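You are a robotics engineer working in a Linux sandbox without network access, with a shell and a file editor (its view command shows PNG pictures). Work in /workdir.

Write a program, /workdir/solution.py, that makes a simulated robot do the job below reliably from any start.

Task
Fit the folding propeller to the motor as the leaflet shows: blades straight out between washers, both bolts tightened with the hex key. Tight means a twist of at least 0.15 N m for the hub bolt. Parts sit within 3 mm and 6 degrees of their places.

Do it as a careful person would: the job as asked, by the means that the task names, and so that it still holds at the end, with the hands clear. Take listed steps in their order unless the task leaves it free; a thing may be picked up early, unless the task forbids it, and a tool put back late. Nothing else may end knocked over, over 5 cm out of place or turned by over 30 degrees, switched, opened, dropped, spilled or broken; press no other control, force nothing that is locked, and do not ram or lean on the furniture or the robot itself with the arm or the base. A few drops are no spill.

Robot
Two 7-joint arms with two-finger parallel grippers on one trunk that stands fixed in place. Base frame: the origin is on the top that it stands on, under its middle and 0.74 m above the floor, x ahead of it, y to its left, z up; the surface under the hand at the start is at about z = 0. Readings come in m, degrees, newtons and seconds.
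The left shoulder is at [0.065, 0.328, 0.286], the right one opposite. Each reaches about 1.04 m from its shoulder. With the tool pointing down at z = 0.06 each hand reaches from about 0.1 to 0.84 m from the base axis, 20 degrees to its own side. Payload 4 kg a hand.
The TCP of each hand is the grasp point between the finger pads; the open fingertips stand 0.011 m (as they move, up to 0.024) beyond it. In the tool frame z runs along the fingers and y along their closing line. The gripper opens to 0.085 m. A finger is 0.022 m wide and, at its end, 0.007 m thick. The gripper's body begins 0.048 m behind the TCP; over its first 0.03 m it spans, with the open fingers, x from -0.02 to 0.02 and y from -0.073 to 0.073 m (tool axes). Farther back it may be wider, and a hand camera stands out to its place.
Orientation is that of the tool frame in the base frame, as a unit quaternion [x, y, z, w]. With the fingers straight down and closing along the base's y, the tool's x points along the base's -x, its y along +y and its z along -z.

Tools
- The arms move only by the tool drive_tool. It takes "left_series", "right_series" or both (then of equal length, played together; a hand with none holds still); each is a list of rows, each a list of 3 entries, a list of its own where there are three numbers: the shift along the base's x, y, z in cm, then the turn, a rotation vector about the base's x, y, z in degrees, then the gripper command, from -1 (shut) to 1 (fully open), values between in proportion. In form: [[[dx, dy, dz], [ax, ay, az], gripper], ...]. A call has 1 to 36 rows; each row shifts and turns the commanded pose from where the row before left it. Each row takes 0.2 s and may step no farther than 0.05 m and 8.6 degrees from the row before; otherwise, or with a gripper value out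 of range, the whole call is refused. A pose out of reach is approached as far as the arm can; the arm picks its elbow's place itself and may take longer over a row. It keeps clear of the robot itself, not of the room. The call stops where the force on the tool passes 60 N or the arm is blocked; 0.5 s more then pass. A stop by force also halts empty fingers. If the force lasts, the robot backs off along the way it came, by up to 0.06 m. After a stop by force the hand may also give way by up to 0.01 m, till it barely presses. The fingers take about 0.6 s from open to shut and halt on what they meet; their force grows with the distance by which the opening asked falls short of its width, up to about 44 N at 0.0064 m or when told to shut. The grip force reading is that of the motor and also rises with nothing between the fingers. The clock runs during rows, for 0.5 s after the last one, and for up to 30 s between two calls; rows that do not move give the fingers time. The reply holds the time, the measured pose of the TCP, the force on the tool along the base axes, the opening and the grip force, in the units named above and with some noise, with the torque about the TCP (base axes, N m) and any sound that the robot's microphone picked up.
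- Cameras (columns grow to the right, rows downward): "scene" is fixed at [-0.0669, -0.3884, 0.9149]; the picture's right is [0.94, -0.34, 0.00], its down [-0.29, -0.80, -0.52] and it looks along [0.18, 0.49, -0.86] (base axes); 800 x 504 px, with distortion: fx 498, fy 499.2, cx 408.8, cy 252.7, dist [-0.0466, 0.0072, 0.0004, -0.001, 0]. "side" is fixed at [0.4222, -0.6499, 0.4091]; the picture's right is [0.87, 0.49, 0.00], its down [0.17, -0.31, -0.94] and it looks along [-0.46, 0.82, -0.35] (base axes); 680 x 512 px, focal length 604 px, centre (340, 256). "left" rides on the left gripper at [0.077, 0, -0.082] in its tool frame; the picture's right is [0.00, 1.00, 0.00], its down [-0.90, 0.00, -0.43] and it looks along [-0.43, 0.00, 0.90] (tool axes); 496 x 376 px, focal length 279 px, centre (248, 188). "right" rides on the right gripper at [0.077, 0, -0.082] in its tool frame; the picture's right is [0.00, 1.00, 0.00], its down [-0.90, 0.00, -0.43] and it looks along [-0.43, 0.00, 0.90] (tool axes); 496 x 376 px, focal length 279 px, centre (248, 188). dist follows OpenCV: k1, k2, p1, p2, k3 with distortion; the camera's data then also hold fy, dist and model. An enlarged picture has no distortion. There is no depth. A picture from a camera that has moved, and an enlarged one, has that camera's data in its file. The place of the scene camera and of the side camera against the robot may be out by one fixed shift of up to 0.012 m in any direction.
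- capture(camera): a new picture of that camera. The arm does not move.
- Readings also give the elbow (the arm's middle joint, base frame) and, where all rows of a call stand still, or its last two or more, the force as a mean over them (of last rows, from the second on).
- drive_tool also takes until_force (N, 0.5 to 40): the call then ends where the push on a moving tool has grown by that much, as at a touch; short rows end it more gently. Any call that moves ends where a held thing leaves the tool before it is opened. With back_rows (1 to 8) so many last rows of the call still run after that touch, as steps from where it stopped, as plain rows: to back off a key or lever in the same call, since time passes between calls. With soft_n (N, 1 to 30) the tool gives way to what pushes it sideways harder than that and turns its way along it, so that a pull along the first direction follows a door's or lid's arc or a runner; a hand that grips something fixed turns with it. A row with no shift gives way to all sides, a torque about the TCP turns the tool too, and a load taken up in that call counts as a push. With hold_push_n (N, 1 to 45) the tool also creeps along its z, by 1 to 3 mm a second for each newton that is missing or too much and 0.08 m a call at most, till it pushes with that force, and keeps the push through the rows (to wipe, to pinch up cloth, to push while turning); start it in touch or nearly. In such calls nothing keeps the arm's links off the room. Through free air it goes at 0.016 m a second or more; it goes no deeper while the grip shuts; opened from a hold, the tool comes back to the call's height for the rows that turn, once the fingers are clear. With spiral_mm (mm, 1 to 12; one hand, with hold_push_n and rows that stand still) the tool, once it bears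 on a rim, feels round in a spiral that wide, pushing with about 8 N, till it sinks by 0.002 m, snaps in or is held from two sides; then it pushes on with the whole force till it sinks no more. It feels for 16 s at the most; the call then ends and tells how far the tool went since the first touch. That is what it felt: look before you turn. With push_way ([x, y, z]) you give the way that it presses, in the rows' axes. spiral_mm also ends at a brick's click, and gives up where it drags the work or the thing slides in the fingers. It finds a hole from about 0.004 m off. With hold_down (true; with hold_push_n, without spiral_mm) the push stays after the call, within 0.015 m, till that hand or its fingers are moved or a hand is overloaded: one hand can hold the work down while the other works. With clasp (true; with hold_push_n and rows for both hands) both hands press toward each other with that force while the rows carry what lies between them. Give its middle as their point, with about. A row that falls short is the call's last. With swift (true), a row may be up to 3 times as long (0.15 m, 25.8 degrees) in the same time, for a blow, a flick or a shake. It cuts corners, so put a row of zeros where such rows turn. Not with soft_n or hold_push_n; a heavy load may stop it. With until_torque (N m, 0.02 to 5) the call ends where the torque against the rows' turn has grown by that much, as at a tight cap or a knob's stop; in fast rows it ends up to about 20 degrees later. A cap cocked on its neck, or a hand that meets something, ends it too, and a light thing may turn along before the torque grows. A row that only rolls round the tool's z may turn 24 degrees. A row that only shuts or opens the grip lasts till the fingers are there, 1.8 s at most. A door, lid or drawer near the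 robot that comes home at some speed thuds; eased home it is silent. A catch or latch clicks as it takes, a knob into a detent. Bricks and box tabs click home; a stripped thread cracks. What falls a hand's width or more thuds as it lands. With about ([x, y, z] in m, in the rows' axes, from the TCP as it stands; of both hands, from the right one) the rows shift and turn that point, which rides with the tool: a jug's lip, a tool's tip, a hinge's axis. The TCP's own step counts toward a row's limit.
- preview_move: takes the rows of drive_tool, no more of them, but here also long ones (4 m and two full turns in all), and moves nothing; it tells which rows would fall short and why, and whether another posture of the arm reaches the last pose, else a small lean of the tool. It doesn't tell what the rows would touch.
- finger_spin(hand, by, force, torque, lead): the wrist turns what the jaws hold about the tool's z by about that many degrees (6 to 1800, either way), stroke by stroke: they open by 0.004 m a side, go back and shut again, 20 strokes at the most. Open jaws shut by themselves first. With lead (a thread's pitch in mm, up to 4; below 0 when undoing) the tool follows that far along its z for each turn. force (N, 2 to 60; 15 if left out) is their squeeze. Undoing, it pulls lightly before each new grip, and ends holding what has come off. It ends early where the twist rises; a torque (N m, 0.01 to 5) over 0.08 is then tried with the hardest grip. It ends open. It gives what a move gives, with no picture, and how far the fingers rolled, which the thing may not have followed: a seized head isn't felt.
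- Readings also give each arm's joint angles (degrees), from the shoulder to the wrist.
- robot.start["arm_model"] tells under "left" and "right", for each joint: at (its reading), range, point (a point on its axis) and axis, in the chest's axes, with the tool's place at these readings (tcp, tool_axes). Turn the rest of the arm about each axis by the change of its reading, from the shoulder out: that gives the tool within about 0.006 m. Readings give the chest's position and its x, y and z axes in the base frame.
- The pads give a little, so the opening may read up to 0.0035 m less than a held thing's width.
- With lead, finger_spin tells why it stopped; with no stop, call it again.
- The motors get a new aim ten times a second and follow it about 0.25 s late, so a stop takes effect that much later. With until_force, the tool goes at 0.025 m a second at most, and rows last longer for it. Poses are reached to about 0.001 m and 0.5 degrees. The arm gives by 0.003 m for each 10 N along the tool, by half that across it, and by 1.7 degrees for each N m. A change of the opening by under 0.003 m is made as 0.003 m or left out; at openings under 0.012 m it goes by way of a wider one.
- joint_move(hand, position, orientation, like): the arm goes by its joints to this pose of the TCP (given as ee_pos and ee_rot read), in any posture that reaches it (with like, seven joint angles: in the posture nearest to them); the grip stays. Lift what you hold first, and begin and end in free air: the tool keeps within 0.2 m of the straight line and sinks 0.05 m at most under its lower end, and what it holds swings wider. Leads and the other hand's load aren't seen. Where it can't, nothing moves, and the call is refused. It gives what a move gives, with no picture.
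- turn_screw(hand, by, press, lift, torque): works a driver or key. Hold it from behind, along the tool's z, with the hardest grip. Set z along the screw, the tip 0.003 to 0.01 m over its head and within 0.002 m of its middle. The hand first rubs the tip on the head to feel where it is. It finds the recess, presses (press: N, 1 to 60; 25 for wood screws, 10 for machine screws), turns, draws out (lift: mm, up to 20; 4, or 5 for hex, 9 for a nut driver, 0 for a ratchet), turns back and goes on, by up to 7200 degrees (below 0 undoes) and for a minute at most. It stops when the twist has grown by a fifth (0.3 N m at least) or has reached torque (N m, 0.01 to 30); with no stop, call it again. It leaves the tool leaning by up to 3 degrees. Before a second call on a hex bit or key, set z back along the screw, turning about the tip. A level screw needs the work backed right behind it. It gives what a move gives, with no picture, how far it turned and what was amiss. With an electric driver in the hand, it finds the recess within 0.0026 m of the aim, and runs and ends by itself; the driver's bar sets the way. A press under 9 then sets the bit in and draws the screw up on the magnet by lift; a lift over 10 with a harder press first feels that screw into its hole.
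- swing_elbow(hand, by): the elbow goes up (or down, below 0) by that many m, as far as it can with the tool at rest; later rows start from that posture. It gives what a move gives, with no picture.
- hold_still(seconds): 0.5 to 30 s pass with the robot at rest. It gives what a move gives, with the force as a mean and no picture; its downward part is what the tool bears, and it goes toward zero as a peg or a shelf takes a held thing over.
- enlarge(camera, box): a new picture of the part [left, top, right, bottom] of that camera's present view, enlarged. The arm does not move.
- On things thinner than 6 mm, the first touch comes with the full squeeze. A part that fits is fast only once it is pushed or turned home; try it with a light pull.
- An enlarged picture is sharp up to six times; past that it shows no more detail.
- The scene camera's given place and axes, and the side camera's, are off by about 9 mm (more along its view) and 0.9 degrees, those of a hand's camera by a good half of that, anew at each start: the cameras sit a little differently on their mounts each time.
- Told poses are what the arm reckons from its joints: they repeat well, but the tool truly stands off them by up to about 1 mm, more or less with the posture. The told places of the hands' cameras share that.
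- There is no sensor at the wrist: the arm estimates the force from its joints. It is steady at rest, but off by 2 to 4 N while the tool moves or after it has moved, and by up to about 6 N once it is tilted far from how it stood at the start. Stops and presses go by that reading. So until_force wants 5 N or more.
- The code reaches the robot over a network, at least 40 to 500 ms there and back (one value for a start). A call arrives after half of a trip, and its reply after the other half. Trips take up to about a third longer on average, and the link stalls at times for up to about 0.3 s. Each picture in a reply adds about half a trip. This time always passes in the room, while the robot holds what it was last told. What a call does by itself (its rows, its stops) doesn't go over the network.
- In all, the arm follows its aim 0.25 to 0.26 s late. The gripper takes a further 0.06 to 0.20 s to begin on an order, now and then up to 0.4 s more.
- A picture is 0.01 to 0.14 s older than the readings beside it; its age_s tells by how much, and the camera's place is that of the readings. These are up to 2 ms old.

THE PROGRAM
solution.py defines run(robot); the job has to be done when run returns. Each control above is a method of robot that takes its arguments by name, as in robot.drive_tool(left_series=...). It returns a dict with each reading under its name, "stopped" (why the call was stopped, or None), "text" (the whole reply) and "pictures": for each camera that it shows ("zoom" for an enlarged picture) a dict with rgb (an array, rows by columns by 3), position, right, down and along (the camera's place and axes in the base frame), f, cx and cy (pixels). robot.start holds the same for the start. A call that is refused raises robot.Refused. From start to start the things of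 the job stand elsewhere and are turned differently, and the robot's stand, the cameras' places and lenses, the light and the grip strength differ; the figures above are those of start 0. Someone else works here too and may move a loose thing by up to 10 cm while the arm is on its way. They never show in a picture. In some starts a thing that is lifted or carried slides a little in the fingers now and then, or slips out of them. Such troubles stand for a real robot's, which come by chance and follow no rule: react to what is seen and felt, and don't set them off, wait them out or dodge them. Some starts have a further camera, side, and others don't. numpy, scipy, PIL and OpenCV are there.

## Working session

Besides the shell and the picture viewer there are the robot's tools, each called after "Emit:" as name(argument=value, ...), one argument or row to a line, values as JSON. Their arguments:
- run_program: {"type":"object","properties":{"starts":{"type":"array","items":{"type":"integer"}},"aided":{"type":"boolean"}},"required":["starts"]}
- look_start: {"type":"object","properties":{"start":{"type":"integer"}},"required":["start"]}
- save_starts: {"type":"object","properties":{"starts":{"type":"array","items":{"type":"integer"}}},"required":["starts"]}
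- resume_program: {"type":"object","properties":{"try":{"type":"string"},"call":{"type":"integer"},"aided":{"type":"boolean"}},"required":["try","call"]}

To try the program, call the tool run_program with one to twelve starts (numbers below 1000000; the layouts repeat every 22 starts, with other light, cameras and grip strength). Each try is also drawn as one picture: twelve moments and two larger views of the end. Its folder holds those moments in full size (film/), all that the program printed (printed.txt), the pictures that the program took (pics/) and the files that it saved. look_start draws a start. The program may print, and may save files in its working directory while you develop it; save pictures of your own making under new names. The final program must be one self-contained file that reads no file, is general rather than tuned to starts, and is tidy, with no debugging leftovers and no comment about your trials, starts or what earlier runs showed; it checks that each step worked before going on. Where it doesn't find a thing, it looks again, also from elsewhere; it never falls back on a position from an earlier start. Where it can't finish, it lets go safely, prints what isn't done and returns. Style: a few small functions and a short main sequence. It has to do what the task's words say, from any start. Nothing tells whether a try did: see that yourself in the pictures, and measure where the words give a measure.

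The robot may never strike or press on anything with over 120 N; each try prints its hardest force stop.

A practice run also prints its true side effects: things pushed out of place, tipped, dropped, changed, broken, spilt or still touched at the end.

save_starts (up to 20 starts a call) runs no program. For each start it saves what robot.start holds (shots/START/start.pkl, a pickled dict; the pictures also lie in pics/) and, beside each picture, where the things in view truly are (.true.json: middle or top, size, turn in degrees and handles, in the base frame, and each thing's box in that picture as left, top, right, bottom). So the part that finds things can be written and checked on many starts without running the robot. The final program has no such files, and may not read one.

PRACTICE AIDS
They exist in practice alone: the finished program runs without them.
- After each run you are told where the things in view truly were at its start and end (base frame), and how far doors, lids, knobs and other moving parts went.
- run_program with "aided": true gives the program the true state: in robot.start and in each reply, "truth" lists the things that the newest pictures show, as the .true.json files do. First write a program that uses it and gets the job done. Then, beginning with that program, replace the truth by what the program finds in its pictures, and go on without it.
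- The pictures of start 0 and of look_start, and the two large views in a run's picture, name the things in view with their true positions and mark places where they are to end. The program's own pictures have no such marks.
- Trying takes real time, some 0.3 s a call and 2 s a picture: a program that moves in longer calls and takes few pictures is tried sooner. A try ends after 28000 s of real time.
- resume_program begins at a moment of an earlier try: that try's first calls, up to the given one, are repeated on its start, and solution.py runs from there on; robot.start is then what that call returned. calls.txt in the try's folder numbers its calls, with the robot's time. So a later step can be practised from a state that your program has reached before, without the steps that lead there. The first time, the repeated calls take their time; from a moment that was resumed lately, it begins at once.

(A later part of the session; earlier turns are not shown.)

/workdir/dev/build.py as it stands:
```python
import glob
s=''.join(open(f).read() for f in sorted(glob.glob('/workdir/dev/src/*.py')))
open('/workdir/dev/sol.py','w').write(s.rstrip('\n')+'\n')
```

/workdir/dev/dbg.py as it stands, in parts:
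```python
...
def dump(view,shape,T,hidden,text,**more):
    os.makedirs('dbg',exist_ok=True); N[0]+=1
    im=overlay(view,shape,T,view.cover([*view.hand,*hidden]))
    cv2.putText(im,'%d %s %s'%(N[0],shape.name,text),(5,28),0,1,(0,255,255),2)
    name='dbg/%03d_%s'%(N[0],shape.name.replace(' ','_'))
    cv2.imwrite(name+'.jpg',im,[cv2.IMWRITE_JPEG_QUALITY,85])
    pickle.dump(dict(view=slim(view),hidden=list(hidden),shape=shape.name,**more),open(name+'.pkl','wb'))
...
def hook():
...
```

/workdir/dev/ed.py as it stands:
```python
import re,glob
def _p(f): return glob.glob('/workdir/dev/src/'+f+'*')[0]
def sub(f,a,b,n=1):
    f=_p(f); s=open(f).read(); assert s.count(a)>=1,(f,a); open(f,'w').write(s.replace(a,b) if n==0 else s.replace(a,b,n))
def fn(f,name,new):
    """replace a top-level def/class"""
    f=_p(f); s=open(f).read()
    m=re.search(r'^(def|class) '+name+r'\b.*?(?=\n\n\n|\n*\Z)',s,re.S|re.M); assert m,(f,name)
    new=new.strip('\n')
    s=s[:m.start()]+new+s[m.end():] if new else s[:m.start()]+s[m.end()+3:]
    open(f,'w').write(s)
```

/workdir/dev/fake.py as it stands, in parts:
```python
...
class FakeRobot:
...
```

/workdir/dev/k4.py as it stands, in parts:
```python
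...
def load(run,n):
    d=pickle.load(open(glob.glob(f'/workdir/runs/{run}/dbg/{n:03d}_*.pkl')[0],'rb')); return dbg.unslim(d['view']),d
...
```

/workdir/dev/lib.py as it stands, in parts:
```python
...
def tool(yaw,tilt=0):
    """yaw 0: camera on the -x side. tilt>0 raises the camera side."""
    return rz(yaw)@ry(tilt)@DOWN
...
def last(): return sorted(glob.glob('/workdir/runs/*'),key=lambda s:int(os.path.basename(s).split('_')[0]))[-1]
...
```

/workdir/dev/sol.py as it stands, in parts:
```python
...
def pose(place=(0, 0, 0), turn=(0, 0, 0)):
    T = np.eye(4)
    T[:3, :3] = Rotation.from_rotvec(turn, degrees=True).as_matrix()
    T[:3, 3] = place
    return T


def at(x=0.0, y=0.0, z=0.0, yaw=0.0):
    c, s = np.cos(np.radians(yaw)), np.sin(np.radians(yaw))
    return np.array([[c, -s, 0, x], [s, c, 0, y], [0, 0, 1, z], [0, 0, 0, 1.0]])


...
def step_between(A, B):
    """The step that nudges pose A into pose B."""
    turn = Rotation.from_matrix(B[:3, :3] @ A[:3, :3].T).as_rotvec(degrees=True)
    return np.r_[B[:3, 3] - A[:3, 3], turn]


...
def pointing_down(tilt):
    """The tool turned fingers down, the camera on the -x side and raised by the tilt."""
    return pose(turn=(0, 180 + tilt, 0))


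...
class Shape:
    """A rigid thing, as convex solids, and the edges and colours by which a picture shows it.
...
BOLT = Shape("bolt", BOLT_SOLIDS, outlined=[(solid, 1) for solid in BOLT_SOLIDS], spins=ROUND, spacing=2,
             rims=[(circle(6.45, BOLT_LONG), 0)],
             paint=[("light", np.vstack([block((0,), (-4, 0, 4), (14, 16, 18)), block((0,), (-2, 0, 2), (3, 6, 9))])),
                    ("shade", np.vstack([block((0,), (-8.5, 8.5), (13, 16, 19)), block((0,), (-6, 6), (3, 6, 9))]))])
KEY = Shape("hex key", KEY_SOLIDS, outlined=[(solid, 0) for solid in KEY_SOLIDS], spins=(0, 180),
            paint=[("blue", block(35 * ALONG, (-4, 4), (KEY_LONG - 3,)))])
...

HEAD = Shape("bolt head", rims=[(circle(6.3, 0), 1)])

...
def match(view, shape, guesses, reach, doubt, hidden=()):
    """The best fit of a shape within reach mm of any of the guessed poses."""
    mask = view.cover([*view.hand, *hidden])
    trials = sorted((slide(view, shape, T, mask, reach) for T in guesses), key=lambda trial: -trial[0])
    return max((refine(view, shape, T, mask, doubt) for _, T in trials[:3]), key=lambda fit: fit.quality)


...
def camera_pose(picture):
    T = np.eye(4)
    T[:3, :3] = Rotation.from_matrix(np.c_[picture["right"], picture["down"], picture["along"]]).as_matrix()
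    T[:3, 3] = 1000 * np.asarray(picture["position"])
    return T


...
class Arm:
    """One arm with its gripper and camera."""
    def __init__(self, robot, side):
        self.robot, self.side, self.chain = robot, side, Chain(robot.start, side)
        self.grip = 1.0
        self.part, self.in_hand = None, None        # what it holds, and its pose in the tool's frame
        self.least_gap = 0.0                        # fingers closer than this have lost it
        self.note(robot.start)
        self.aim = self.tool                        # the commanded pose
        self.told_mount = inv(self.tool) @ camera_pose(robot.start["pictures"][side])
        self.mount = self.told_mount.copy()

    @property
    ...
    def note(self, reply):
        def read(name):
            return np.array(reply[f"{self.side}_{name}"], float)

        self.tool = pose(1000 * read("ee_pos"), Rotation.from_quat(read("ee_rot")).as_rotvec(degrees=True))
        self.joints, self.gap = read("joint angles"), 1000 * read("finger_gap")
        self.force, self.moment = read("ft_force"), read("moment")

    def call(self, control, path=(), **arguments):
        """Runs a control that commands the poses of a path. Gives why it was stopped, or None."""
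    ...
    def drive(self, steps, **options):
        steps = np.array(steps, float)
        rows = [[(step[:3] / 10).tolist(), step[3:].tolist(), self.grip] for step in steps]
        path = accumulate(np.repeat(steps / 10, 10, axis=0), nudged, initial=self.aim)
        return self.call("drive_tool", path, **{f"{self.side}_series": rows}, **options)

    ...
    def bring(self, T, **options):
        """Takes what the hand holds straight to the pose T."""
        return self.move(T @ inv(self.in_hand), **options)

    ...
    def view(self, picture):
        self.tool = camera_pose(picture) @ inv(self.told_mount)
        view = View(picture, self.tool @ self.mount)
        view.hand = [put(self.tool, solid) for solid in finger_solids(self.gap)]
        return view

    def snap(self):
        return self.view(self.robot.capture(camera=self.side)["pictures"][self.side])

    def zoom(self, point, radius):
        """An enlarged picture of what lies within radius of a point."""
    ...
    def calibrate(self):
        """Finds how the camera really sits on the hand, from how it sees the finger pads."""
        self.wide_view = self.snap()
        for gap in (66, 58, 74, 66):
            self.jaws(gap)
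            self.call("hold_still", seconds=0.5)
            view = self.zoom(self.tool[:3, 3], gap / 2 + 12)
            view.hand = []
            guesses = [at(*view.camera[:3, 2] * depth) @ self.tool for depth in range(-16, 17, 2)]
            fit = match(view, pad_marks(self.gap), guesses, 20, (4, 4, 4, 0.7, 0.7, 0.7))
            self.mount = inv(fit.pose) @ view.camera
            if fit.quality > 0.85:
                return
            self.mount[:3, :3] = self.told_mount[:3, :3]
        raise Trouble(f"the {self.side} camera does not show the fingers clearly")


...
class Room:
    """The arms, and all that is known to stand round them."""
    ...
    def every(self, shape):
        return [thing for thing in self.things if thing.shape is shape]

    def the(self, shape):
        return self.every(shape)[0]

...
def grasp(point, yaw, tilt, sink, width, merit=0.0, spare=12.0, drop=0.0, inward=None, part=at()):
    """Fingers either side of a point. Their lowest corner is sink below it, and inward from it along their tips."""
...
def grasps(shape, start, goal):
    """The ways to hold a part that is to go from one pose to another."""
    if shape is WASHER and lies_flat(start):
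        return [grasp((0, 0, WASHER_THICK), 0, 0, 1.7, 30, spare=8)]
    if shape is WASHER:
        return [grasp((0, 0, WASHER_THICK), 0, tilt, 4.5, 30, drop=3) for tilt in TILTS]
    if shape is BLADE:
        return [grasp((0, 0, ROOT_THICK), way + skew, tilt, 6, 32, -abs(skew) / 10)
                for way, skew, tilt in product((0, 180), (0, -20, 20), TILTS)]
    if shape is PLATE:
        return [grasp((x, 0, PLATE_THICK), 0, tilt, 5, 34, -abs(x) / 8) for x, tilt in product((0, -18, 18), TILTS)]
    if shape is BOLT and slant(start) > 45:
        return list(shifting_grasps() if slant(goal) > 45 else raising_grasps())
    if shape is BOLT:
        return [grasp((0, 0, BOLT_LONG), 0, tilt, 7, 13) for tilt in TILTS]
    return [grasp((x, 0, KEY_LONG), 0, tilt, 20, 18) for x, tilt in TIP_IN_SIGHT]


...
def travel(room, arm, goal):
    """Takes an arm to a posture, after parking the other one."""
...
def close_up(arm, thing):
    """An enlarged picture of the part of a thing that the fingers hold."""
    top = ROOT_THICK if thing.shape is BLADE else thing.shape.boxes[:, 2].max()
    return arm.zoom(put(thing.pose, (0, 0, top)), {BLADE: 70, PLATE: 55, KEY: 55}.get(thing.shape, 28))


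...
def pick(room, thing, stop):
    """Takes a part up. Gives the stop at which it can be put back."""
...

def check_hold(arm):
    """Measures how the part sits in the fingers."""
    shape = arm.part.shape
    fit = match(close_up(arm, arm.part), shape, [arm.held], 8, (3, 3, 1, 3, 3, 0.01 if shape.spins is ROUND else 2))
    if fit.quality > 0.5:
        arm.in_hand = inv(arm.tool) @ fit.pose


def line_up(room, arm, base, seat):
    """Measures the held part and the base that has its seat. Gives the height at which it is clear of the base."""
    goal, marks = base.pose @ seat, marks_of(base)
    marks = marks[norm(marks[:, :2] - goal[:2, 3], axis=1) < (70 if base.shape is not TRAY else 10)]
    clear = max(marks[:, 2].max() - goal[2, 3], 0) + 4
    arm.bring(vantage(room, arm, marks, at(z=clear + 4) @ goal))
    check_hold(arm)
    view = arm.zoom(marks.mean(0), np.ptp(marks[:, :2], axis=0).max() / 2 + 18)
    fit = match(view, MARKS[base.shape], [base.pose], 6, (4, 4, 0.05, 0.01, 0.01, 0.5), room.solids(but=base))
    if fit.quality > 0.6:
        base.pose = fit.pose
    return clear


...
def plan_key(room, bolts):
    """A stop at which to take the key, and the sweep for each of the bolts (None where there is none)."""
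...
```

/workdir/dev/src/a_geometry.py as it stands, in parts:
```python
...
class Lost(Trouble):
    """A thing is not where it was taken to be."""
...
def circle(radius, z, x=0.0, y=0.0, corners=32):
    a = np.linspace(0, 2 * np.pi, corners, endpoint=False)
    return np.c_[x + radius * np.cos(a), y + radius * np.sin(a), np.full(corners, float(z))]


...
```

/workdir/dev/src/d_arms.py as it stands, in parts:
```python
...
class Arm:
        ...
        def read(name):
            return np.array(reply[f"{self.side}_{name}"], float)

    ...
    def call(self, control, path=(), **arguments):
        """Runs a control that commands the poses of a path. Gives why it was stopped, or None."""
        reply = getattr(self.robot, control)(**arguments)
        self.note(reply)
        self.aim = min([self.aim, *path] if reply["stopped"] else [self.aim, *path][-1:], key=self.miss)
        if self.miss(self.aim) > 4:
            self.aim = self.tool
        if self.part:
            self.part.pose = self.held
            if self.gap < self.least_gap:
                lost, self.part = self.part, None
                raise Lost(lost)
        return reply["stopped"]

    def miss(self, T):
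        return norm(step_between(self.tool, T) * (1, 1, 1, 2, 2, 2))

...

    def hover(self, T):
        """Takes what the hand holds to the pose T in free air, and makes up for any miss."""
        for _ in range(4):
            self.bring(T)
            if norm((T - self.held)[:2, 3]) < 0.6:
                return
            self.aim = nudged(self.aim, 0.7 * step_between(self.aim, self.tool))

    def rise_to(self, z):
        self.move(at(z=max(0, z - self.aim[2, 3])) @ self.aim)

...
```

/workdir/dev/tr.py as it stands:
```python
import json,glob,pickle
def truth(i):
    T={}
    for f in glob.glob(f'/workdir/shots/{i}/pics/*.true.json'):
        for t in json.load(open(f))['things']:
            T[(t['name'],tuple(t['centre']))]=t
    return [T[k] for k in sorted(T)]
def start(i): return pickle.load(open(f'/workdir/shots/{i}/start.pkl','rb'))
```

View /tmp/a.png

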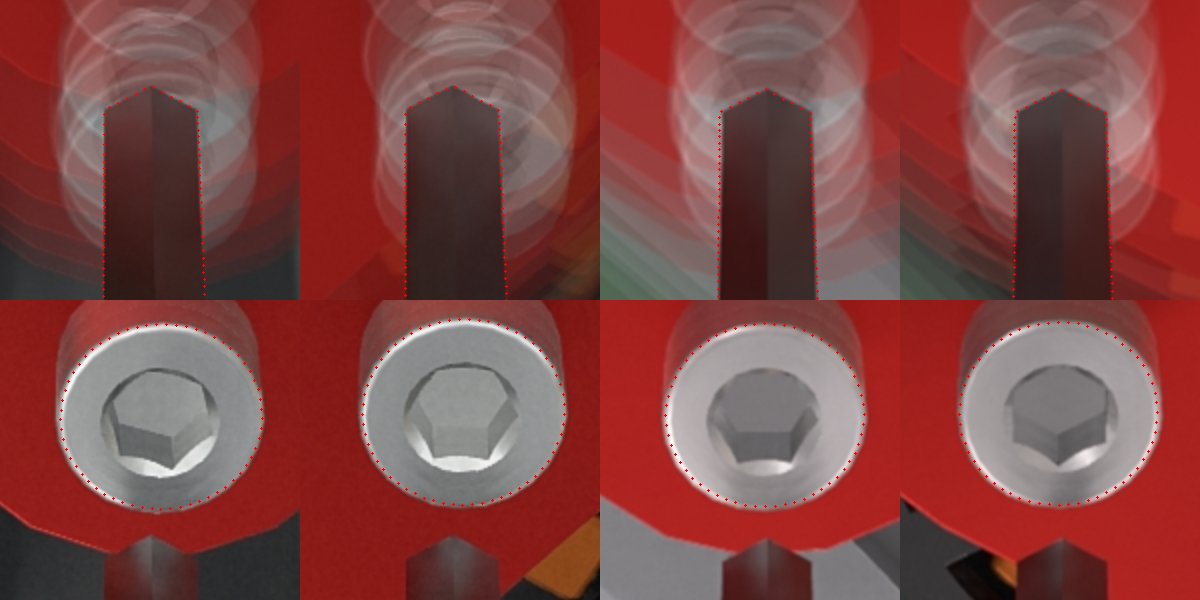

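```bash
cd /workdir/dev; cat > t3.py <<'EOF'
import sol,dbg,pickle,tr
from sol import *
for f in ('036_start4','039_start2'):
    for d in pickle.load(open(f'../runs/{f}/tips.pkl','rb')):
        print(f,'top %.1f'%d['top'],*[(inv(d['axis'])@T)[:3,3].round(1) for _,T in d['views']])
from fake import *
for i in range(8):
    r=FakeRobot(i)
    for s in ('left','right'):
        a=Arm(r,s); print(i,s,step_between(pose((77,0,-82)),a.told_mount).round(2),r.start[s+'_ee_rot'],r.start['pictures'][s].get('age_s'))
EOF
python3 t3.py
```

```text
036_start4 top 88.4 [-5.5 -0.2 90.3] [-3.7 -0.5 90.3] [-1.5  0.2 89.8] [ 0.3 -0.2 90.2] [ 3.3 -0.3 90.2] [ 9.4 -0.1 90.9]
036_start4 top 88.3 [-5.5 -0.9 90.7] [-3.3 -1.1 90.4] [-1.1 -1.2 90.3] [ 0.4 -1.2 90.2] [ 4.2 -0.3 90.3] [10.1 -0.3 90.8]
039_start2 top 88.3 [-4.4 -2.1 89.5] [-2.4 -1.9 90.5] [ 0.  -1.5 90.3] [ 2.  -1.7 89.9] [ 4.3 -1.9 89.8] [10.2 -1.4 90. ]
039_start2 top 88.1 [-4.8 -1.  90.6] [-2.3 -0.7 90.3] [-0.5 -0.3 90.2] [ 1.8 -1.3 90. ] [ 4.6 -0.9 90.4] [10.7 -0.6 90.1]
0 left [ -0.76   0.09   0.45 -20.05 -19.97  88.41] [-0.001, 1.0, -0.001, 0.001] 0.025
0 right [ -0.3    0.4    0.9  -20.11 -19.99  88.31] [0.0, 1.0, 0.0, 0.0] 0.02
1 left [ -1.     0.35   0.8  -20.03 -20.02  88.28] [0.001, 1.0, 0.0, 0.0] 0.029
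1 right [ -0.2    0.7    1.2  -20.01 -19.95  88.35] [0.0, 1.0, 0.0, 0.0] 0.035
2 left [  0.6    0.4    0.4  -20.02 -19.93  88.51] [0.0, 1.0, 0.0, 0.0] 0.025
2 right [  0.4   -0.3    0.8  -20.05 -19.95  88.47] [0.0, 1.0, 0.0, 0.0] 0.013
3 left [ -0.4   -0.35   0.6  -20.03 -19.9   88.47] [-0.001, 1.0, 0.0, 0.0] 0.021
3 right [ -0.64   0.04   1.05 -20.11 -19.95  88.41] [0.0, 1.0, -0.001, -0.001] 0.051
4 left [ -0.6    0.75   0.6  -19.92 -19.99  88.41] [-0.001, 1.0, 0.0, 0.0] 0.038
4 right [ -0.1    0.36   1.   -19.9  -20.    88.3 ] [0.0, 1.0, 0.001, 0.0] 0.046
5 left [  0.5    0.5    0.2  -19.95 -20.11  88.26] [0.0, 1.0, 0.0, 0.0] 0.037
5 right [  0.5   -0.2    1.1  -19.96 -20.05  88.3 ] [0.0, 1.0, 0.0, 0.0] 0.023
6 left [ -0.26  -0.65   0.75 -19.99 -19.94  88.39] [0.001, 1.0, 0.0, 0.001] 0.025
6 right [ -0.6   -0.05   1.   -19.91 -19.98  88.47] [-0.001, 1.0, 0.0, 0.0] 0.041
7 left [  0.5   -0.6    0.7  -20.01 -19.92  88.38] [0.0, 1.0, 0.0, 0.0] 0.04
7 right [ -0.2   -0.6    0.7  -20.02 -19.87  88.36] [0.0, 1.0, 0.0, 0.0] 0.026
```

```bash
cd /workdir/dev; cat > ../solution.py <<'EOF'
import sys,os; os.environ['OMP_NUM_THREADS']='1'; sys.path.insert(0,'/workdir/dev')
import sol,dbg,time,pickle; dbg.hook()
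from sol import *
def run(robot):
    room,_=dbg.load(robot,'/workdir/runs/030_start2/state_9.pkl'); r=room.arms[0].robot
    stop,sweeps=sol.plan_key(room,room.every(BOLT)); arm=stop.arm
    def cmp(tag):
        arm.call('hold_still',seconds=1); T=arm.tool.copy(); v=arm.zoom(T[:3,3],50); 
        print(tag,arm.side,(inv(T)@camera_pose(r.last['pictures']['zoom']))[:3,3].round(2),step_between(np.eye(4),inv(T)@arm.tool).round(2),[k for k in r.last if 'pos' in k])
    cmp('a')
    home=sol.pick(room,room.the(KEY),stop); cmp('b'); 
    for sweep in sweeps:
        travel(room,arm,sweep.posture); cmp('c'); T=sweep.pose@at(z=16); arm.bring(T); cmp('d'); cmp('d')
        arm.bring(T@at(yaw=-90),stride=5); cmp('e');  arm.bring(T@at(z=20),stride=5)
    p=r.capture(camera=arm.side); print(p.keys()); arm.note(p); print((inv(arm.tool)@camera_pose(p['pictures'][arm.side]))[:3,3])
EOF
```

```text
(no output)
```

Emit:
resume_program(
  try="030_start2",
  call=321,
)

```text
start 2: the program crashed; ended at 750 s after 45 calls; force stops 0; side effects: fp key is still touched; picture: runs/040_start2/film.png
truly, at the start (base frame, m): propeller blade middle [0.226, 0.511, 0.007], turned -34.0 degrees; nylon washer middle [0.055, -0.075, 0.016], turned -90.0 degrees; nylon washer middle [0.122, -0.071, 0.012], turned -87.0 degrees; propeller blade middle [0.135, 0.707, 0.007], turned 24.0 degrees; nylon washer middle [0.055, -0.125, 0.016], turned -90.0 degrees; nylon washer middle [0.102, -0.125, 0.016], turned -90.0 degrees; clamp plate middle [0.032, 0.178, 0.004], turned 147.0 degrees; hub bolt middle [0.168, -0.077, 0.012], turned 68.0 degrees; hub bolt middle [0.145, -0.125, 0.015], turned -90.0 degrees; leaflet middle [0.39, 0.186, 0.133], turned -94.0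 degrees; t-handle hex key middle [0.205, -0.1, 0.066], turned -90.0 degrees; washer carton middle [0.545, 0.755, 0.035], turned -86.0 degrees
truly, at the end (base frame, m): propeller blade middle [0.154, 0.386, 0.061], turned 90.0 degrees; propeller blade middle [0.154, 0.114, 0.061], turned -90.0 degrees; clamp plate middle [0.155, 0.25, 0.071], turned 90.0 degrees; hub bolt middle [0.155, 0.277, 0.078], turned -1.0 degrees; hub bolt middle [0.155, 0.223, 0.078], turned 45.0 degrees; t-handle hex key middle [0.158, 0.275, 0.176], turned -150.0 degrees; leaflet middle [0.39, 0.166, 0.133], turned -95.0 degrees
a left [ 76.88  -0.7  -82.02] [-0.87 -1.13 -0.56  0.05 -0.1  -0.03] []
b left [ 76.96  -0.72 -81.61] [-0.56 -1.06  0.07  0.03  0.06 -0.08] []
c left [ 76.46  -0.67 -81.52] [-1.06 -1.33  0.16  0.22  0.06 -0.03] []
d left [ 76.79  -0.56 -81.4 ] [-0.86 -1.09  0.16  0.14 -0.04 -0.06] []
d left [ 76.79  -0.56 -81.4 ] [-0.86 -1.1   0.15  0.14 -0.04 -0.05] []
e left [ 76.44   0.24 -81.03] [-1.24 -0.48  0.49  0.26 -0.05 -0.04] []
c left [ 76.71  -0.54 -81.44] [-0.78 -1.1   0.27  0.14  0.08 -0.03] []
d left [ 76.14  -0.51 -81.73] [-1.32 -1.14  0.01  0.18  0.1  -0.02] []
d left [ 76.14  -0.51 -81.73] [-1.32 -1.13  0.01  0.18  0.1  -0.02] []
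e left [ 76.37   0.46 -80.97] [-1.4  -0.17  0.46  0.21 -0.12 -0.05] []
dict_keys(['stopped', 'text', 'taken', 'pictures'])
Traceback (most recent call last):
  File "solution.py", line 15, in run
    p=r.capture(camera=arm.side); print(p.keys()); arm.note(p); print((inv(arm.tool)@camera_pose(p['pictures'][arm.side]))[:3,3])
                                                   ~~~~~~~~^^^
  File "/workdir/dev/sol.py", line 597, in note
    self.tool = pose(1000 * read("ee_pos"), Rotation.from_quat(read("ee_rot")).as_rotvec(degrees=True))
                            ~~~~^^^^^^^^^^
  File "/workdir/dev/sol.py", line 595, in read
    return np.array(reply[f"{self.side}_{name}"], float)
                    ~~~~~^^^^^^^^^^^^^^^^^^^^^^^
KeyError: 'left_ee_pos'
```

```bash
cd /workdir/dev; cat > ../solution.py <<'EOF'
import sys,os; os.environ['OMP_NUM_THREADS']='1'; sys.path.insert(0,'/workdir/dev')
import sol,dbg,time,pickle
from sol import *
def run(robot):
    room=Room(robot); out=[]
    for arm in room.arms:
        s=1 if arm.side=='left' else -1
        for k,(p,yaw,tilt) in enumerate((((400,300,400),0,0),((400,300,400),80,0),((400,300,400),-80,0),((400,300,400),-160,0),((300,500,400),-100,30),((300,500,400),0,-20))):
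            T=at(p[0],s*p[1],p[2],yaw)@pointing_down(tilt)
            arm.call('joint_move',[T],hand=arm.side,position=(T[:3,3]/1000).tolist(),orientation=Rotation.from_matrix(T[:3,:3]).as_quat().tolist()); A=arm.tool.copy()
            C0=camera_pose(robot.capture(camera=arm.side)['pictures'][arm.side]) if k==1 else None
            arm.call('hold_still',seconds=1); B=arm.tool.copy()
            C=camera_pose(robot.capture(camera=arm.side)['pictures'][arm.side]); out.append((arm.side,T,A,B,C,C0))
    pickle.dump(out,open('poses.pkl','wb'))
EOF
```

```text
(no output)
```

Emit:
run_program(
  starts=[2,4],
  aided=true,
)

```text
start 2: the program ran to its end; ended at 107 s after 38 calls; force stops 0; side effects: none; picture: runs/041_start2/film.png
truly, at the start (base frame, m): propeller blade middle [0.226, 0.511, 0.007], turned -34.0 degrees; nylon washer middle [0.055, -0.075, 0.016], turned -90.0 degrees; nylon washer middle [0.122, -0.071, 0.012], turned -87.0 degrees; propeller blade middle [0.135, 0.707, 0.007], turned 24.0 degrees; nylon washer middle [0.055, -0.125, 0.016], turned -90.0 degrees; nylon washer middle [0.102, -0.125, 0.016], turned -90.0 degrees; clamp plate middle [0.032, 0.178, 0.004], turned 147.0 degrees; hub bolt middle [0.168, -0.077, 0.012], turned 68.0 degrees; hub bolt middle [0.145, -0.125, 0.015], turned -90.0 degrees; leaflet middle [0.39, 0.186, 0.133], turned -94.0 degrees; t-handle hex key middle [0.205, -0.1, 0.066], turned -90.0 degrees; washer carton middle [0.545, 0.755, 0.035], turned -86.0 degrees
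truly, at the end (base frame, m): propeller blade middle [0.226, 0.511, 0.007], turned -34.0 degrees; nylon washer middle [0.055, -0.075, 0.016], turned -90.0 degrees; nylon washer middle [0.122, -0.071, 0.012], turned -87.0 degrees; propeller blade middle [0.135, 0.707, 0.007], turned 24.0 degrees; nylon washer middle [0.055, -0.125, 0.016], turned -90.0 degrees; nylon washer middle [0.102, -0.125, 0.016], turned -90.0 degrees; clamp plate middle [0.032, 0.178, 0.004], turned 147.0 degrees; hub bolt middle [0.168, -0.077, 0.012], turned 68.0 degrees; hub bolt middle [0.145, -0.125, 0.015], turned -90.0 degrees

start 4: the program ran to its end; ended at 91 s after 38 calls; force stops 0; side effects: none; picture: runs/041_start4/film.png
truly, at the start (base frame, m): propeller blade middle [0.238, 0.077, 0.007], turned 0.0 degrees; nylon washer middle [0.055, -0.575, 0.016], turned -90.0 degrees; nylon washer middle [0.103, -0.575, 0.016], turned -88.0 degrees; propeller blade middle [0.177, 0.234, 0.007], turned 1.0 degrees; nylon washer middle [0.055, -0.625, 0.016], turned -90.0 degrees; nylon washer middle [0.102, -0.625, 0.016], turned -90.0 degrees; clamp plate middle [0.065, -0.225, 0.004], turned 126.0 degrees; hub bolt middle [0.145, -0.575, 0.015], turned -90.0 degrees; hub bolt middle [0.145, -0.625, 0.015], turned -90.0 degrees; t-handle hex key middle [0.205, -0.6, 0.066], turned -90.0 degrees; leaflet middle [0.364, -0.221, 0.133], turned -78.0 degrees
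truly, at the end (base frame, m): propeller blade middle [0.238, 0.077, 0.007], turned 0.0 degrees; nylon washer middle [0.055, -0.575, 0.016], turned -90.0 degrees; nylon washer middle [0.103, -0.575, 0.016], turned -88.0 degrees; propeller blade middle [0.177, 0.234, 0.007], turned 1.0 degrees; nylon washer middle [0.055, -0.625, 0.016], turned -90.0 degrees; nylon washer middle [0.102, -0.625, 0.016], turned -90.0 degrees; clamp plate middle [0.065, -0.225, 0.004], turned 126.0 degrees; hub bolt middle [0.145, -0.575, 0.015], turned -90.0 degrees; hub bolt middle [0.145, -0.625, 0.015], turned -90.0 degrees; t-handle hex key middle [0.205, -0.6, 0.066], turned -90.0 degrees; leaflet middle [0.364, -0.221, 0.133], turned -78.0 degrees
```

```bash
cd /workdir/dev; cat > t4.py <<'EOF'
import pickle,dbg
from sol import *
M=pose((77,0,-82)); M[:3,:3]=np.c_[(0,1,0),(-np.cos(np.radians(25.6)),0,-np.sin(np.radians(25.6))),(-np.sin(np.radians(25.6)),0,np.cos(np.radians(25.6)))]
for f in (2,4):
    for side,T,A,B,C,C0 in pickle.load(open(f'../runs/041_start{f}/poses.pkl','rb')):
        P=C@inv(M)
        print(f,side[0],'read-cmd',step_between(T,A)[:3].round(1),step_between(T,B).round(2),' pic-cmd',step_between(T,P).round(2),' pic-read',step_between(B,P).round(2), '' if C0 is None else step_between(C,C0)[:3])
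EOF
python3 t4.py
```

```text
2 l read-cmd [-0.2  0.2  0.4] [-0.2   0.2   0.6   0.   -0.11  0.  ]  pic-cmd [-1.14  0.52 -0.05  0.12 -0.04 -0.11]  pic-read [-0.94  0.32 -0.65  0.12  0.07 -0.11] 
2 l read-cmd [ 0.2 -0.1  0. ] [ 0.1 -0.1  0.1 -0.   0.   0.1]  pic-cmd [-0.28  0.1  -0.32 -0.02 -0.04  0.  ]  pic-read [-0.38  0.2  -0.42 -0.02 -0.04 -0.09] [ 0.1  0.  -0.1]
2 l read-cmd [-0.4  0.4 -0.4] [-0.4   0.4  -0.4   0.01 -0.16  0.23]  pic-cmd [-1.12  0.86 -1.2   0.19 -0.22  0.07]  pic-read [-0.72  0.46 -0.8   0.18 -0.06 -0.15] 
2 l read-cmd [-0.2  0.4 -0.3] [-0.2   0.4  -0.3   0.07  0.25  0.15]  pic-cmd [-0.73  0.77 -0.84  0.13  0.1   0.15]  pic-read [-0.53  0.37 -0.54  0.06 -0.15 -0.  ] 
2 l read-cmd [ 0.  -0.3 -0.4] [ 0.3  -0.3  -0.4  -0.18  0.32  0.08]  pic-cmd [-0.34  0.42 -1.02  0.06  0.24 -0.03]  pic-read [-0.64  0.72 -0.62  0.24 -0.08 -0.11] 
2 l read-cmd [-0.6  0.4 -0.2] [-0.5   0.1  -0.2  -0.13 -0.15  0.09]  pic-cmd [-0.92  0.03 -0.96 -0.   -0.09 -0.04]  pic-read [-0.42 -0.07 -0.76  0.13  0.06 -0.13] 
2 r read-cmd [ 0.3  0.3 -0.3] [ 0.3   0.3   0.    0.11 -0.34  0.  ]  pic-cmd [-0.09 -0.1  -1.    0.21 -0.15 -0.07]  pic-read [-0.39 -0.4  -1.    0.09  0.2  -0.07] 
2 r read-cmd [-0.1  0.   0.2] [ 0.    0.1   0.   -0.32  0.03  0.18]  pic-cmd [-0.1  -0.15 -0.79 -0.36  0.08  0.12]  pic-read [-0.1  -0.25 -0.79 -0.03  0.05 -0.06] [ 0.  -0.1  0. ]
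2 r read-cmd [ 0.1 -0.2 -0.3] [ 0.1  -0.2  -0.3   0.18 -0.15  0.23]  pic-cmd [-0.24 -0.31 -1.52  0.28 -0.21  0.07]  pic-read [-0.34 -0.11 -1.22  0.1  -0.06 -0.16] 
2 r read-cmd [ 0.1 -0.6 -0.2] [ 0.1  -0.6  -0.1   0.09  0.13  0.04]  pic-cmd [-0.24 -0.42 -1.23  0.14  0.03 -0.09]  pic-read [-0.34  0.18 -1.13  0.05 -0.11 -0.13] 
2 r read-cmd [-0.4 -0.2 -0.2] [-0.3  -0.1   0.1  -0.07 -0.2   0.12]  pic-cmd [-0.85  0.21 -0.68  0.11 -0.22 -0.01]  pic-read [-0.55  0.31 -0.78  0.18 -0.02 -0.13] 
2 r read-cmd [ 0.  -0.2 -0.4] [ 0.1  -0.1  -0.3  -0.13 -0.28  0.09]  pic-cmd [-0.33 -0.18 -1.39 -0.04 -0.19 -0.03]  pic-read [-0.43 -0.08 -1.09  0.1   0.09 -0.12] 
4 l read-cmd [ 0.5  0.2 -0.2] [ 0.5   0.2   0.1  -0.    0.    0.11]  pic-cmd [ 0.87  0.72 -0.53  0.02  0.09  0.14]  pic-read [ 0.37  0.52 -0.63  0.02  0.09  0.03] 
4 l read-cmd [ 0.1 -0.5 -0.2] [-0.1  -0.5   0.    0.32 -0.03 -0.14]  pic-cmd [ 0.31  0.16 -0.58  0.11  0.07 -0.1 ]  pic-read [ 0.41  0.66 -0.58 -0.22  0.1   0.04] [ 0.2  0.  -0.1]
4 l read-cmd [-0.2  0.2 -0.4] [-0.2   0.1  -0.4   0.09 -0.07 -0.1 ]  pic-cmd [ 0.25  0.74 -1.25  0.19  0.01 -0.01]  pic-read [ 0.45  0.64 -0.85  0.1   0.08  0.09] 
4 l read-cmd [ 0.1  0.  -0.3] [ 0.1   0.   -0.2  -0.09 -0.13  0.04]  pic-cmd [ 0.79  0.51 -0.97 -0.07 -0.16  0.05]  pic-read [ 0.69  0.51 -0.77  0.02 -0.03  0.01] 
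4 l read-cmd [-0.2  0.2  0.2] [ 0.2   0.    0.1   0.12  0.   -0.08]  pic-cmd [ 0.73  0.84 -0.18  0.17  0.1  -0.01]  pic-read [ 0.53  0.84 -0.28  0.05  0.1   0.06] 
4 l read-cmd [0.1 0.3 0.2] [ 0.1   0.2   0.3   0.27 -0.04 -0.19]  pic-cmd [ 0.74  0.82 -0.35  0.2   0.19 -0.15]  pic-read [ 0.64  0.62 -0.65 -0.06  0.22  0.04] 
4 r read-cmd [ 0.   0.4 -0.5] [-0.1   0.2  -0.3  -0.   -0.23  0.11]  pic-cmd [-0.04  0.47 -1.24  0.01 -0.05  0.12]  pic-read [ 0.06  0.27 -0.94  0.01  0.18  0.  ] 
4 r read-cmd [0.3 0.  0. ] [ 0.2   0.    0.    0.16 -0.01 -0.14]  pic-cmd [ 0.04  0.2  -1.12  0.06  0.   -0.05]  pic-read [-0.16  0.2  -1.12 -0.1   0.02  0.09] [ 0.1 -0.1 -0.1]
4 r read-cmd [-0.1 -0.2  0.3] [-0.1  -0.2   0.3  -0.25  0.06 -0.18]  pic-cmd [-0.02  0.7  -0.9  -0.09  0.11 -0.18]  pic-read [ 0.08  0.9  -1.2   0.16  0.05  0.  ] 
4 r read-cmd [-0.3 -0.3  0. ] [-0.3  -0.3   0.    0.09  0.13  0.15]  pic-cmd [-0.23  0.16 -0.89  0.15  0.06  0.26]  pic-read [ 0.07  0.46 -0.89  0.06 -0.07  0.11] 
4 r read-cmd [-0.2  0.1 -0.3] [-0.3   0.2  -0.1  -0.11  0.28 -0.09]  pic-cmd [-0.3   1.   -1.09 -0.    0.29  0.02]  pic-read [ 0.    0.8  -0.99  0.11  0.01  0.11] 
4 r read-cmd [ 0.1 -0.6  0. ] [ 0.1  -0.5   0.1  -0.13 -0.04  0.09]  pic-cmd [ 0.37  0.01 -1.08 -0.26  0.15  0.14]  pic-read [ 0.27  0.51 -1.18 -0.13  0.18  0.04] 
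```

```bash
cd /workdir/dev; python3 - <<'EOF'
from ed import *
sub('d_arms','''        self.told_mount = inv(self.tool) @ camera_pose(robot.start["pictures"][side])
        self.mount = self.told_mount.copy()
''','''        self.mount = inv(self.tool) @ camera_pose(robot.start["pictures"][side])
''')
sub('d_arms','''        self.tool = camera_pose(picture) @ inv(self.told_mount)
''','')
sub('d_arms','''        self.wide_view = self.snap()
        for gap''','''        self.wide_view, told = self.snap(), self.mount[:3, :3]
        for gap''')
sub('d_arms','self.mount[:3, :3] = self.told_mount[:3, :3]','self.mount[:3, :3] = told')
EOF
grep -n "told_mount" src/*.py *.py | grep -v "^sol.py" | head
```

```text
t3.py:10:        a=Arm(r,s); print(i,s,step_between(pose((77,0,-82)),a.told_mount).round(2),r.start[s+'_ee_rot'],r.start['pictures'][s].get('age_s'))
```

```bash
cd /workdir; for s in 1 3 7; do echo "== $s"; grep -E "STEP|check_hold|STOPPED|TEXT|!!| pick | set |gap" runs/030_start$s/trace.txt | cut -c1-128 | head -48; done
```

```text
== 1
[57] STEP 0 washer cpu 38
[57]  pick washer l m-1.3 t25 yaw60 at [198. 574.  15.] w 30 42.0
[65]    gap 28.6
[65]  set l m-4.2 t25 yaw-60 at [144. 222.  55.]
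[68] STOPPED joint_move stopped (left hand): the held thing left the tool; the commanded pose is now the measured one
[68] !! in travel : a washer is lost
[74]  pick washer r m-4.9 t0 yaw0 at [240. 309.   0.] w 30 38
[91] STOPPED drive_tool stopped in row 5 (right hand): the held thing left the tool; the commanded pose is now the measured one
[91] !! in pick : a washer is lost
[96]  pick washer r m-4.9 t0 yaw1 at [241. 309.  -0.] w 30 38
[106] !! in pick : a washer is lost
[111]  pick washer r m-4.9 t0 yaw1 at [241. 299.  -0.] w 30 38
[121] !! in pick : a washer is lost
[126]  pick washer r m-4.9 t0 yaw1 at [240. 296.  -0.] w 30 38
[136] !! in pick : a washer is lost
[141]  pick washer r m-4.9 t0 yaw15 at [241. 290.  -0.] w 30 38
[151] !! in pick : a washer is lost
[156]  pick washer r m-4.9 t0 yaw0 at [240. 294.  -0.] w 30 38
[166] !! in pick : a washer is lost
[171]  pick washer r m-4.9 t0 yaw0 at [241. 292.  -0.] w 30 38
[181] !! in pick : a washer is lost
[186]  pick washer r m-4.9 t0 yaw-0 at [240. 282.  -0.] w 30 38
[196] !! in pick : a washer is lost
[201]  pick washer r m-4.9 t-0 yaw45 at [240. 302.  -0.] w 30 38
[211] !! in pick : a washer is lost
[216] !! in persist : it did not come right
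== 3
[50] STEP 0 washer cpu 16
[50]  pick washer r m-2.3 t35 yaw-120 at [ 102. -575.   15.] w 30 42.0
[61]    gap 28.3
[61]  set r m-5.6 t35 yaw30 at [ 155. -277.   55.]
[66]    #15 check_hold washer q0.83 n155 [ 0.9  0.1 -0.8 -2.7 -4.  -0. ] TRUE-seen [-0.   0.4  1. ] yaw 25.6 tilt 1.0
[73] STEP 1 washer cpu 20
[73]  pick washer r m-1.1 t25 yaw-90 at [  55. -575.   15.] w 30 42.0
[84]    gap 30.0
[84]  set r m-3.9 t25 yaw60 at [ 155. -224.   55.]
[85] STOPPED joint_move stopped (right hand): the held thing left the tool; the commanded pose is now the measured one
[85] TEXT heard: thud
[85] !! in travel : a washer is lost
[86] TEXT heard: thud
[270] !! in search : a washer is nowhere to be seen
== 7
[39] STEP 0 washer cpu 14
[39]  pick washer l m-0.8 t25 yaw-45 at [198.  75.  15.] w 30 42.0
[54]    gap 29.9
[54]  set l m-1.9 t25 yaw-15 at [ 145. -278.   55.]
[58]    #15 check_hold washer q0.69 n163 [-0.3 -0.1 -0.3 -1.7  3.  -0. ] TRUE-seen [-0.7  0.1  0.2] yaw -45.0 tilt 1.0
[65] STEP 1 washer cpu 15
[65]  pick washer l m-0.3 t25 yaw-105 at [245.  75.  15.] w 30 42.0
[75]    gap 27.9
[75]  set l m-0.8 t25 yaw105 at [ 146. -223.   55.]
[79]    #19 check_hold washer q0.81 n150 [ 0.1 -1.7 -0.5  2.  -1.4  0. ] TRUE-seen [0.9 0.4 1. ] yaw 18.1 tilt 0.0
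[85]    #21 check_hold washer q0.81 n152 [-0.1  0.1 -0.1  1.2 -0.5 -0. ] TRUE-seen [ 1.5 -0.3  0.8] yaw 17.6 tilt 3.0
[92] STEP 2 blade cpu 17
[92]  pick blade r m-3.5 t45 yaw32 at [ 269. -446.   -0.] w 32 44.0
[109]    gap 31.9
[109]  set r m-6.7 t45 yaw90 at [ 144. -277.   54.]
[113]    #25 check_hold blade q0.94 n191 [-0.7  0.3 -0.6  3.7  1.2  0.3] TRUE-seen [-0.3 -0.1  1.8] yaw -0.4 tilt 4.0
[120] STEP 3 blade cpu 18
[120]  pick blade r m-0.7 t25 yaw-177 at [ 206. -682.   -0.] w 32 44.0
[130]    gap 31.9
[130]  set r m-5.0 t25 yaw90 at [ 146. -223.   54.]
[131] STOPPED joint_move stopped (right hand): the held thing left the tool; the commanded pose is now the measured one
[131] !! in travel : a blade is lost
[137]  pick blade r m-2.8 t35 yaw-144 at [ 316. -543.   -0.] w 32 44.0
[148]    gap 31.9
[148]  set r m-4.0 t35 yaw90 at [ 146. -223.   54.]
[153]    #30 check_hold blade q0.90 n159 [ 0.5 -0.6 -0.7 -1.1 -2.2 -0.1] TRUE-seen [ 0.8 -0.9 -5.3] yaw -0.1 tilt 4.0
[160] STEP 4 washer cpu 25
[160]  pick washer l m-1.4 t25 yaw-60 at [198. 125.  15.] w 30 42.0
[174]    gap 28.4
[174]  set l m-1.6 t25 yaw-15 at [ 145. -277.   67.]
[180]    #34 check_hold washer q0.71 n153 [-0.5  0.4  0.1  2.1 -1.5 -0. ] TRUE-seen [-0.3 -0.1  0.4] yaw -28.3 tilt 1.0
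[187] STEP 5 washer cpu 28
[187]  pick washer l m-0.9 t25 yaw-45 at [245. 125.  15.] w 30 42.0
[197]    gap 29.9
[197]  set l m-0.4 t25 yaw105 at [ 146. -223.   68.]
[200] STOPPED drive_tool stopped in row 4 (left hand): the held thing left the tool; the commanded pose is now the measured one
[204] !! in set_down : a washer is lost
[212] !! in fit_part : neither arm can bring a washer to its place
[212] !! in fit_part : neither arm can bring a washer to its place
[212] !! in fit_part : neither arm can bring a washer to its place
[212] !! in fit_part : neither arm can bring a washer to its place
[212] !! in fit_part : neither arm can bring a washer to its place
[212] !! in fit_part : neither arm can bring a washer to its place
[212] !! in fit_part : neither arm can bring a washer to its place
[212] !! in fit_part : neither arm can bring a washer to its place
[212] !! in fit_part : neither arm can bring a washer to its place
[212] !! in persist : neither arm can bring a washer to its place
```

```bash
cd /workdir/dev; python3 build.py; cat > ../solution.py <<'EOF'
import sys,os; os.environ['OMP_NUM_THREADS']='1'; sys.path.insert(0,'/workdir/dev')
import sol,dbg,time,pickle; dbg.hook()
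from sol import *
def run(robot):
    room,_=dbg.load(robot,'/workdir/runs/030_start2/state_9.pkl'); r=room.arms[0].robot
    stop,sweeps=sol.plan_key(room,room.every(BOLT)); arm=stop.arm
    home=sol.pick(room,room.the(KEY),stop); sweep=sweeps[0]
    d=pickle.load(open('/workdir/runs/039_start2/tips.pkl','rb'))[0]; axis=d['axis']@at(-1.1,.25)
    travel(room,arm,sweep.posture); Z=lambda *zs:[(0,0,z,0,0,0) for z in zs]
    def o(): return (inv(axis)@arm.held)[:3,3].round(1)
    for p in ((1.2,0),(-1.2,0),(0,1.2),(0,-1.2),(1,0),(-1,0),(0,1),(0,-1)):
        T=axis@at(*p,100)@inv(arm.in_hand)
        arm.call('joint_move',[T],hand=arm.side,position=(T[:3,3]/1000).tolist(),orientation=Rotation.from_matrix(T[:3,:3]).as_quat().tolist(),like=arm.joints.tolist())
        arm.drive(Z(-5,-5,0)); a=o()
        s=arm.drive(Z(*[-1.5]*5),until_force=7); b=o()
        arm.drive(Z(5,5,0,0)); c=o(); arm.drive(Z(-3,-2,0,0)); print(p,a,b,c,o())
    print(s)
EOF
```

```text
(no output)
```

Emit:
resume_program(
  try="030_start2",
  call=321,
)

```text
start 2: the program ran to its end; ended at 761 s after 57 calls; force stops 0; side effects: fp key is still touched; picture: runs/042_start2/film.png
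truly, at the start (base frame, m): propeller blade middle [0.226, 0.511, 0.007], turned -34.0 degrees; nylon washer middle [0.055, -0.075, 0.016], turned -90.0 degrees; nylon washer middle [0.122, -0.071, 0.012], turned -87.0 degrees; propeller blade middle [0.135, 0.707, 0.007], turned 24.0 degrees; nylon washer middle [0.055, -0.125, 0.016], turned -90.0 degrees; nylon washer middle [0.102, -0.125, 0.016], turned -90.0 degrees; clamp plate middle [0.032, 0.178, 0.004], turned 147.0 degrees; hub bolt middle [0.168, -0.077, 0.012], turned 68.0 degrees; hub bolt middle [0.145, -0.125, 0.015], turned -90.0 degrees; leaflet middle [0.39, 0.186, 0.133], turned -94.0 degrees; t-handle hex key middle [0.205, -0.1, 0.066], turned -90.0 degrees; washer carton middle [0.545, 0.755, 0.035], turned -86.0 degrees
truly, at the end (base frame, m): propeller blade middle [0.154, 0.386, 0.061], turned 90.0 degrees; propeller blade middle [0.154, 0.114, 0.061], turned -90.0 degrees; clamp plate middle [0.155, 0.25, 0.071], turned 90.0 degrees; hub bolt middle [0.155, 0.277, 0.078], turned -1.0 degrees; hub bolt middle [0.155, 0.223, 0.078], turned 45.0 degrees; t-handle hex key middle [0.153, 0.224, 0.155], turned -135.0 degrees; leaflet middle [0.39, 0.166, 0.133], turned -95.0 degrees
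(1.2, 0) [ 2.  -0.3 90. ] [ 1.9 -0.1 88.5] [ 1.4 -0.3 98.2] [ 1.8 -0.4 93.4]
(-1.2, 0) [-1.  -0.3 89.7] [-1.  -0.3 88.3] [-1.1 -0.3 98.6] [-0.8 -0.5 93.8]
(0, 1.2) [ 0.1  0.8 89.9] [-0.4  0.7 87.2] [ 0.5  0.9 96.9] [ 0.6  0.8 92. ]
(0, -1.2) [ 0.4 -1.8 90. ] [-0.1 -1.1 88.5] [ 0.5 -1.9 98.1] [ 0.8 -1.8 93.3]
(1, 0) [ 1.5 -0.6 89.8] [ 1.2 -0.1 88.6] [ 1.2 -0.6 98.4] [ 1.3 -0.3 93.3]
(-1, 0) [-0.4 -0.4 90.3] [-0.6  0.8 87.1] [-0.6  0.2 97.3] [-0.6  0.5 92. ]
(0, 1) [ 0.4  0.4 89.9] [-0.2  0.9 87.2] [ 0.6  1.5 96.7] [ 0.6  0.8 92.3]
(0, -1) [ 0.4 -1.  89.7] [ 0.1 -0.9 88.3] [ 0.3 -1.  97.8] [ 0.1 -1.1 93.5]
stopped in row 4 (left hand): the force on the tool changed by as much as was asked; the commanded pose now lies on the row's line, as far along as the tool got
```

```bash
cd /workdir/dev; python3 - <<'EOF'
from ed import *
s=open('src/d_arms.py').read()
a=s.index('    def hover(self, T'); b=s.index('    def rise_to(self')
s=s[:a]+s[b:]
open('src/d_arms.py','w').write(s)
sub('d_arms','''        self.aim = min([self.aim, *path] if reply["stopped"] else [self.aim, *path][-1:], key=self.miss)
        if self.miss(self.aim) > 4:
''','''        stopped, path = reply["stopped"], [self.aim, *path]
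        self.aim = min(path, key=self.miss) if stopped else path[-1]
        if self.miss(self.aim) > 4 or stopped and "measured" in stopped:
''')
sub('d_arms','''                raise Lost(lost)
        return reply["stopped"]''','''                raise Lost(lost)
        return stopped''')
sub('b_shapes','HEAD = Shape("bolt head", rims=[(circle(6.3, 0), 1)])','HEAD = Shape("bolt head", rims=[(circle(6.4, 0), 1)])')
sub('b_shapes','outlined=[(solid, 0) for solid in KEY_SOLIDS]','outlined=list(zip(KEY_SOLIDS, (0, -1)))')
sub('f_planning','grasp((x, 0, KEY_LONG), 0, tilt, 20, 18) for','grasp((x, 0, KEY_LONG), 0, tilt, 20, 18, x / 5) for')
fn('h_hand','check_hold','''
def check_hold(arm):
    """Measures how the part sits in the fingers.

    The key's dark tip hardly shows in one picture, so it takes the mean of several, which blurs the ground behind it.
    """
    shape, views = arm.part.shape, [close_up(arm, arm.part)]
    for _ in range(3 if shape is KEY else 0):
        arm.bring(arm.aim @ arm.in_hand @ at(-4))
        views.append(close_up(arm, arm.part))
    views[-1].smooth = np.mean([view.smooth for view in views], 0)
    pads = arm.tool @ at(z=15)
    guesses = [pads @ pose(turn=(0, droop, 0)) @ inv(pads) @ arm.held for droop in range(-15, 16, 3)]
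    fit = match(views[-1], shape, guesses, 8, (3, 3, 1, 3, 3, 0.01 if shape.spins is ROUND else 2))
    if fit.quality > 0.5:
        arm.in_hand = inv(arm.tool) @ fit.pose
''')
sub('h_hand','''    check_hold(arm)
    view = arm.zoom(marks.mean(0)''','''    view = arm.zoom(marks.mean(0)''')
sub('h_hand','''        base.pose = fit.pose
    return clear''','''        base.pose = fit.pose
    check_hold(arm)
    return clear''')
EOF
cat src/j_main.py | head -5; grep -n "done" src/*.py
```

```text
# ---------------------------------------------------------------- main

def stack():
    """The leaflet's steps: each a part, the thing that it goes on, and its seat there."""
    z = BAR_TOP
src/e_room.py:14:        self.done = False       # whether a part sits on the motor
src/h_handling.py:65:    bases = [plate for plate in room.every(PLATE) if plate.done] + [room.the(RIG), room.the(TRAY)]
src/h_handling.py:177:    loose = [thing for thing in room.every(shape) if not thing.done]
src/h_handling.py:184:            thing.done = distance(goal, thing.pose) < 2.5 and turn < {BLADE: 1.5, PLATE: 3}.get(shape, 10)
src/h_handling.py:185:            return thing.done
src/h_handling.py:190:    """Tries a step till it tells that it is done, and searches for what gets lost on the way."""
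src/j_main.py:46:        print(f"Not done: {doing}, and what follows it: {trouble}.")
```

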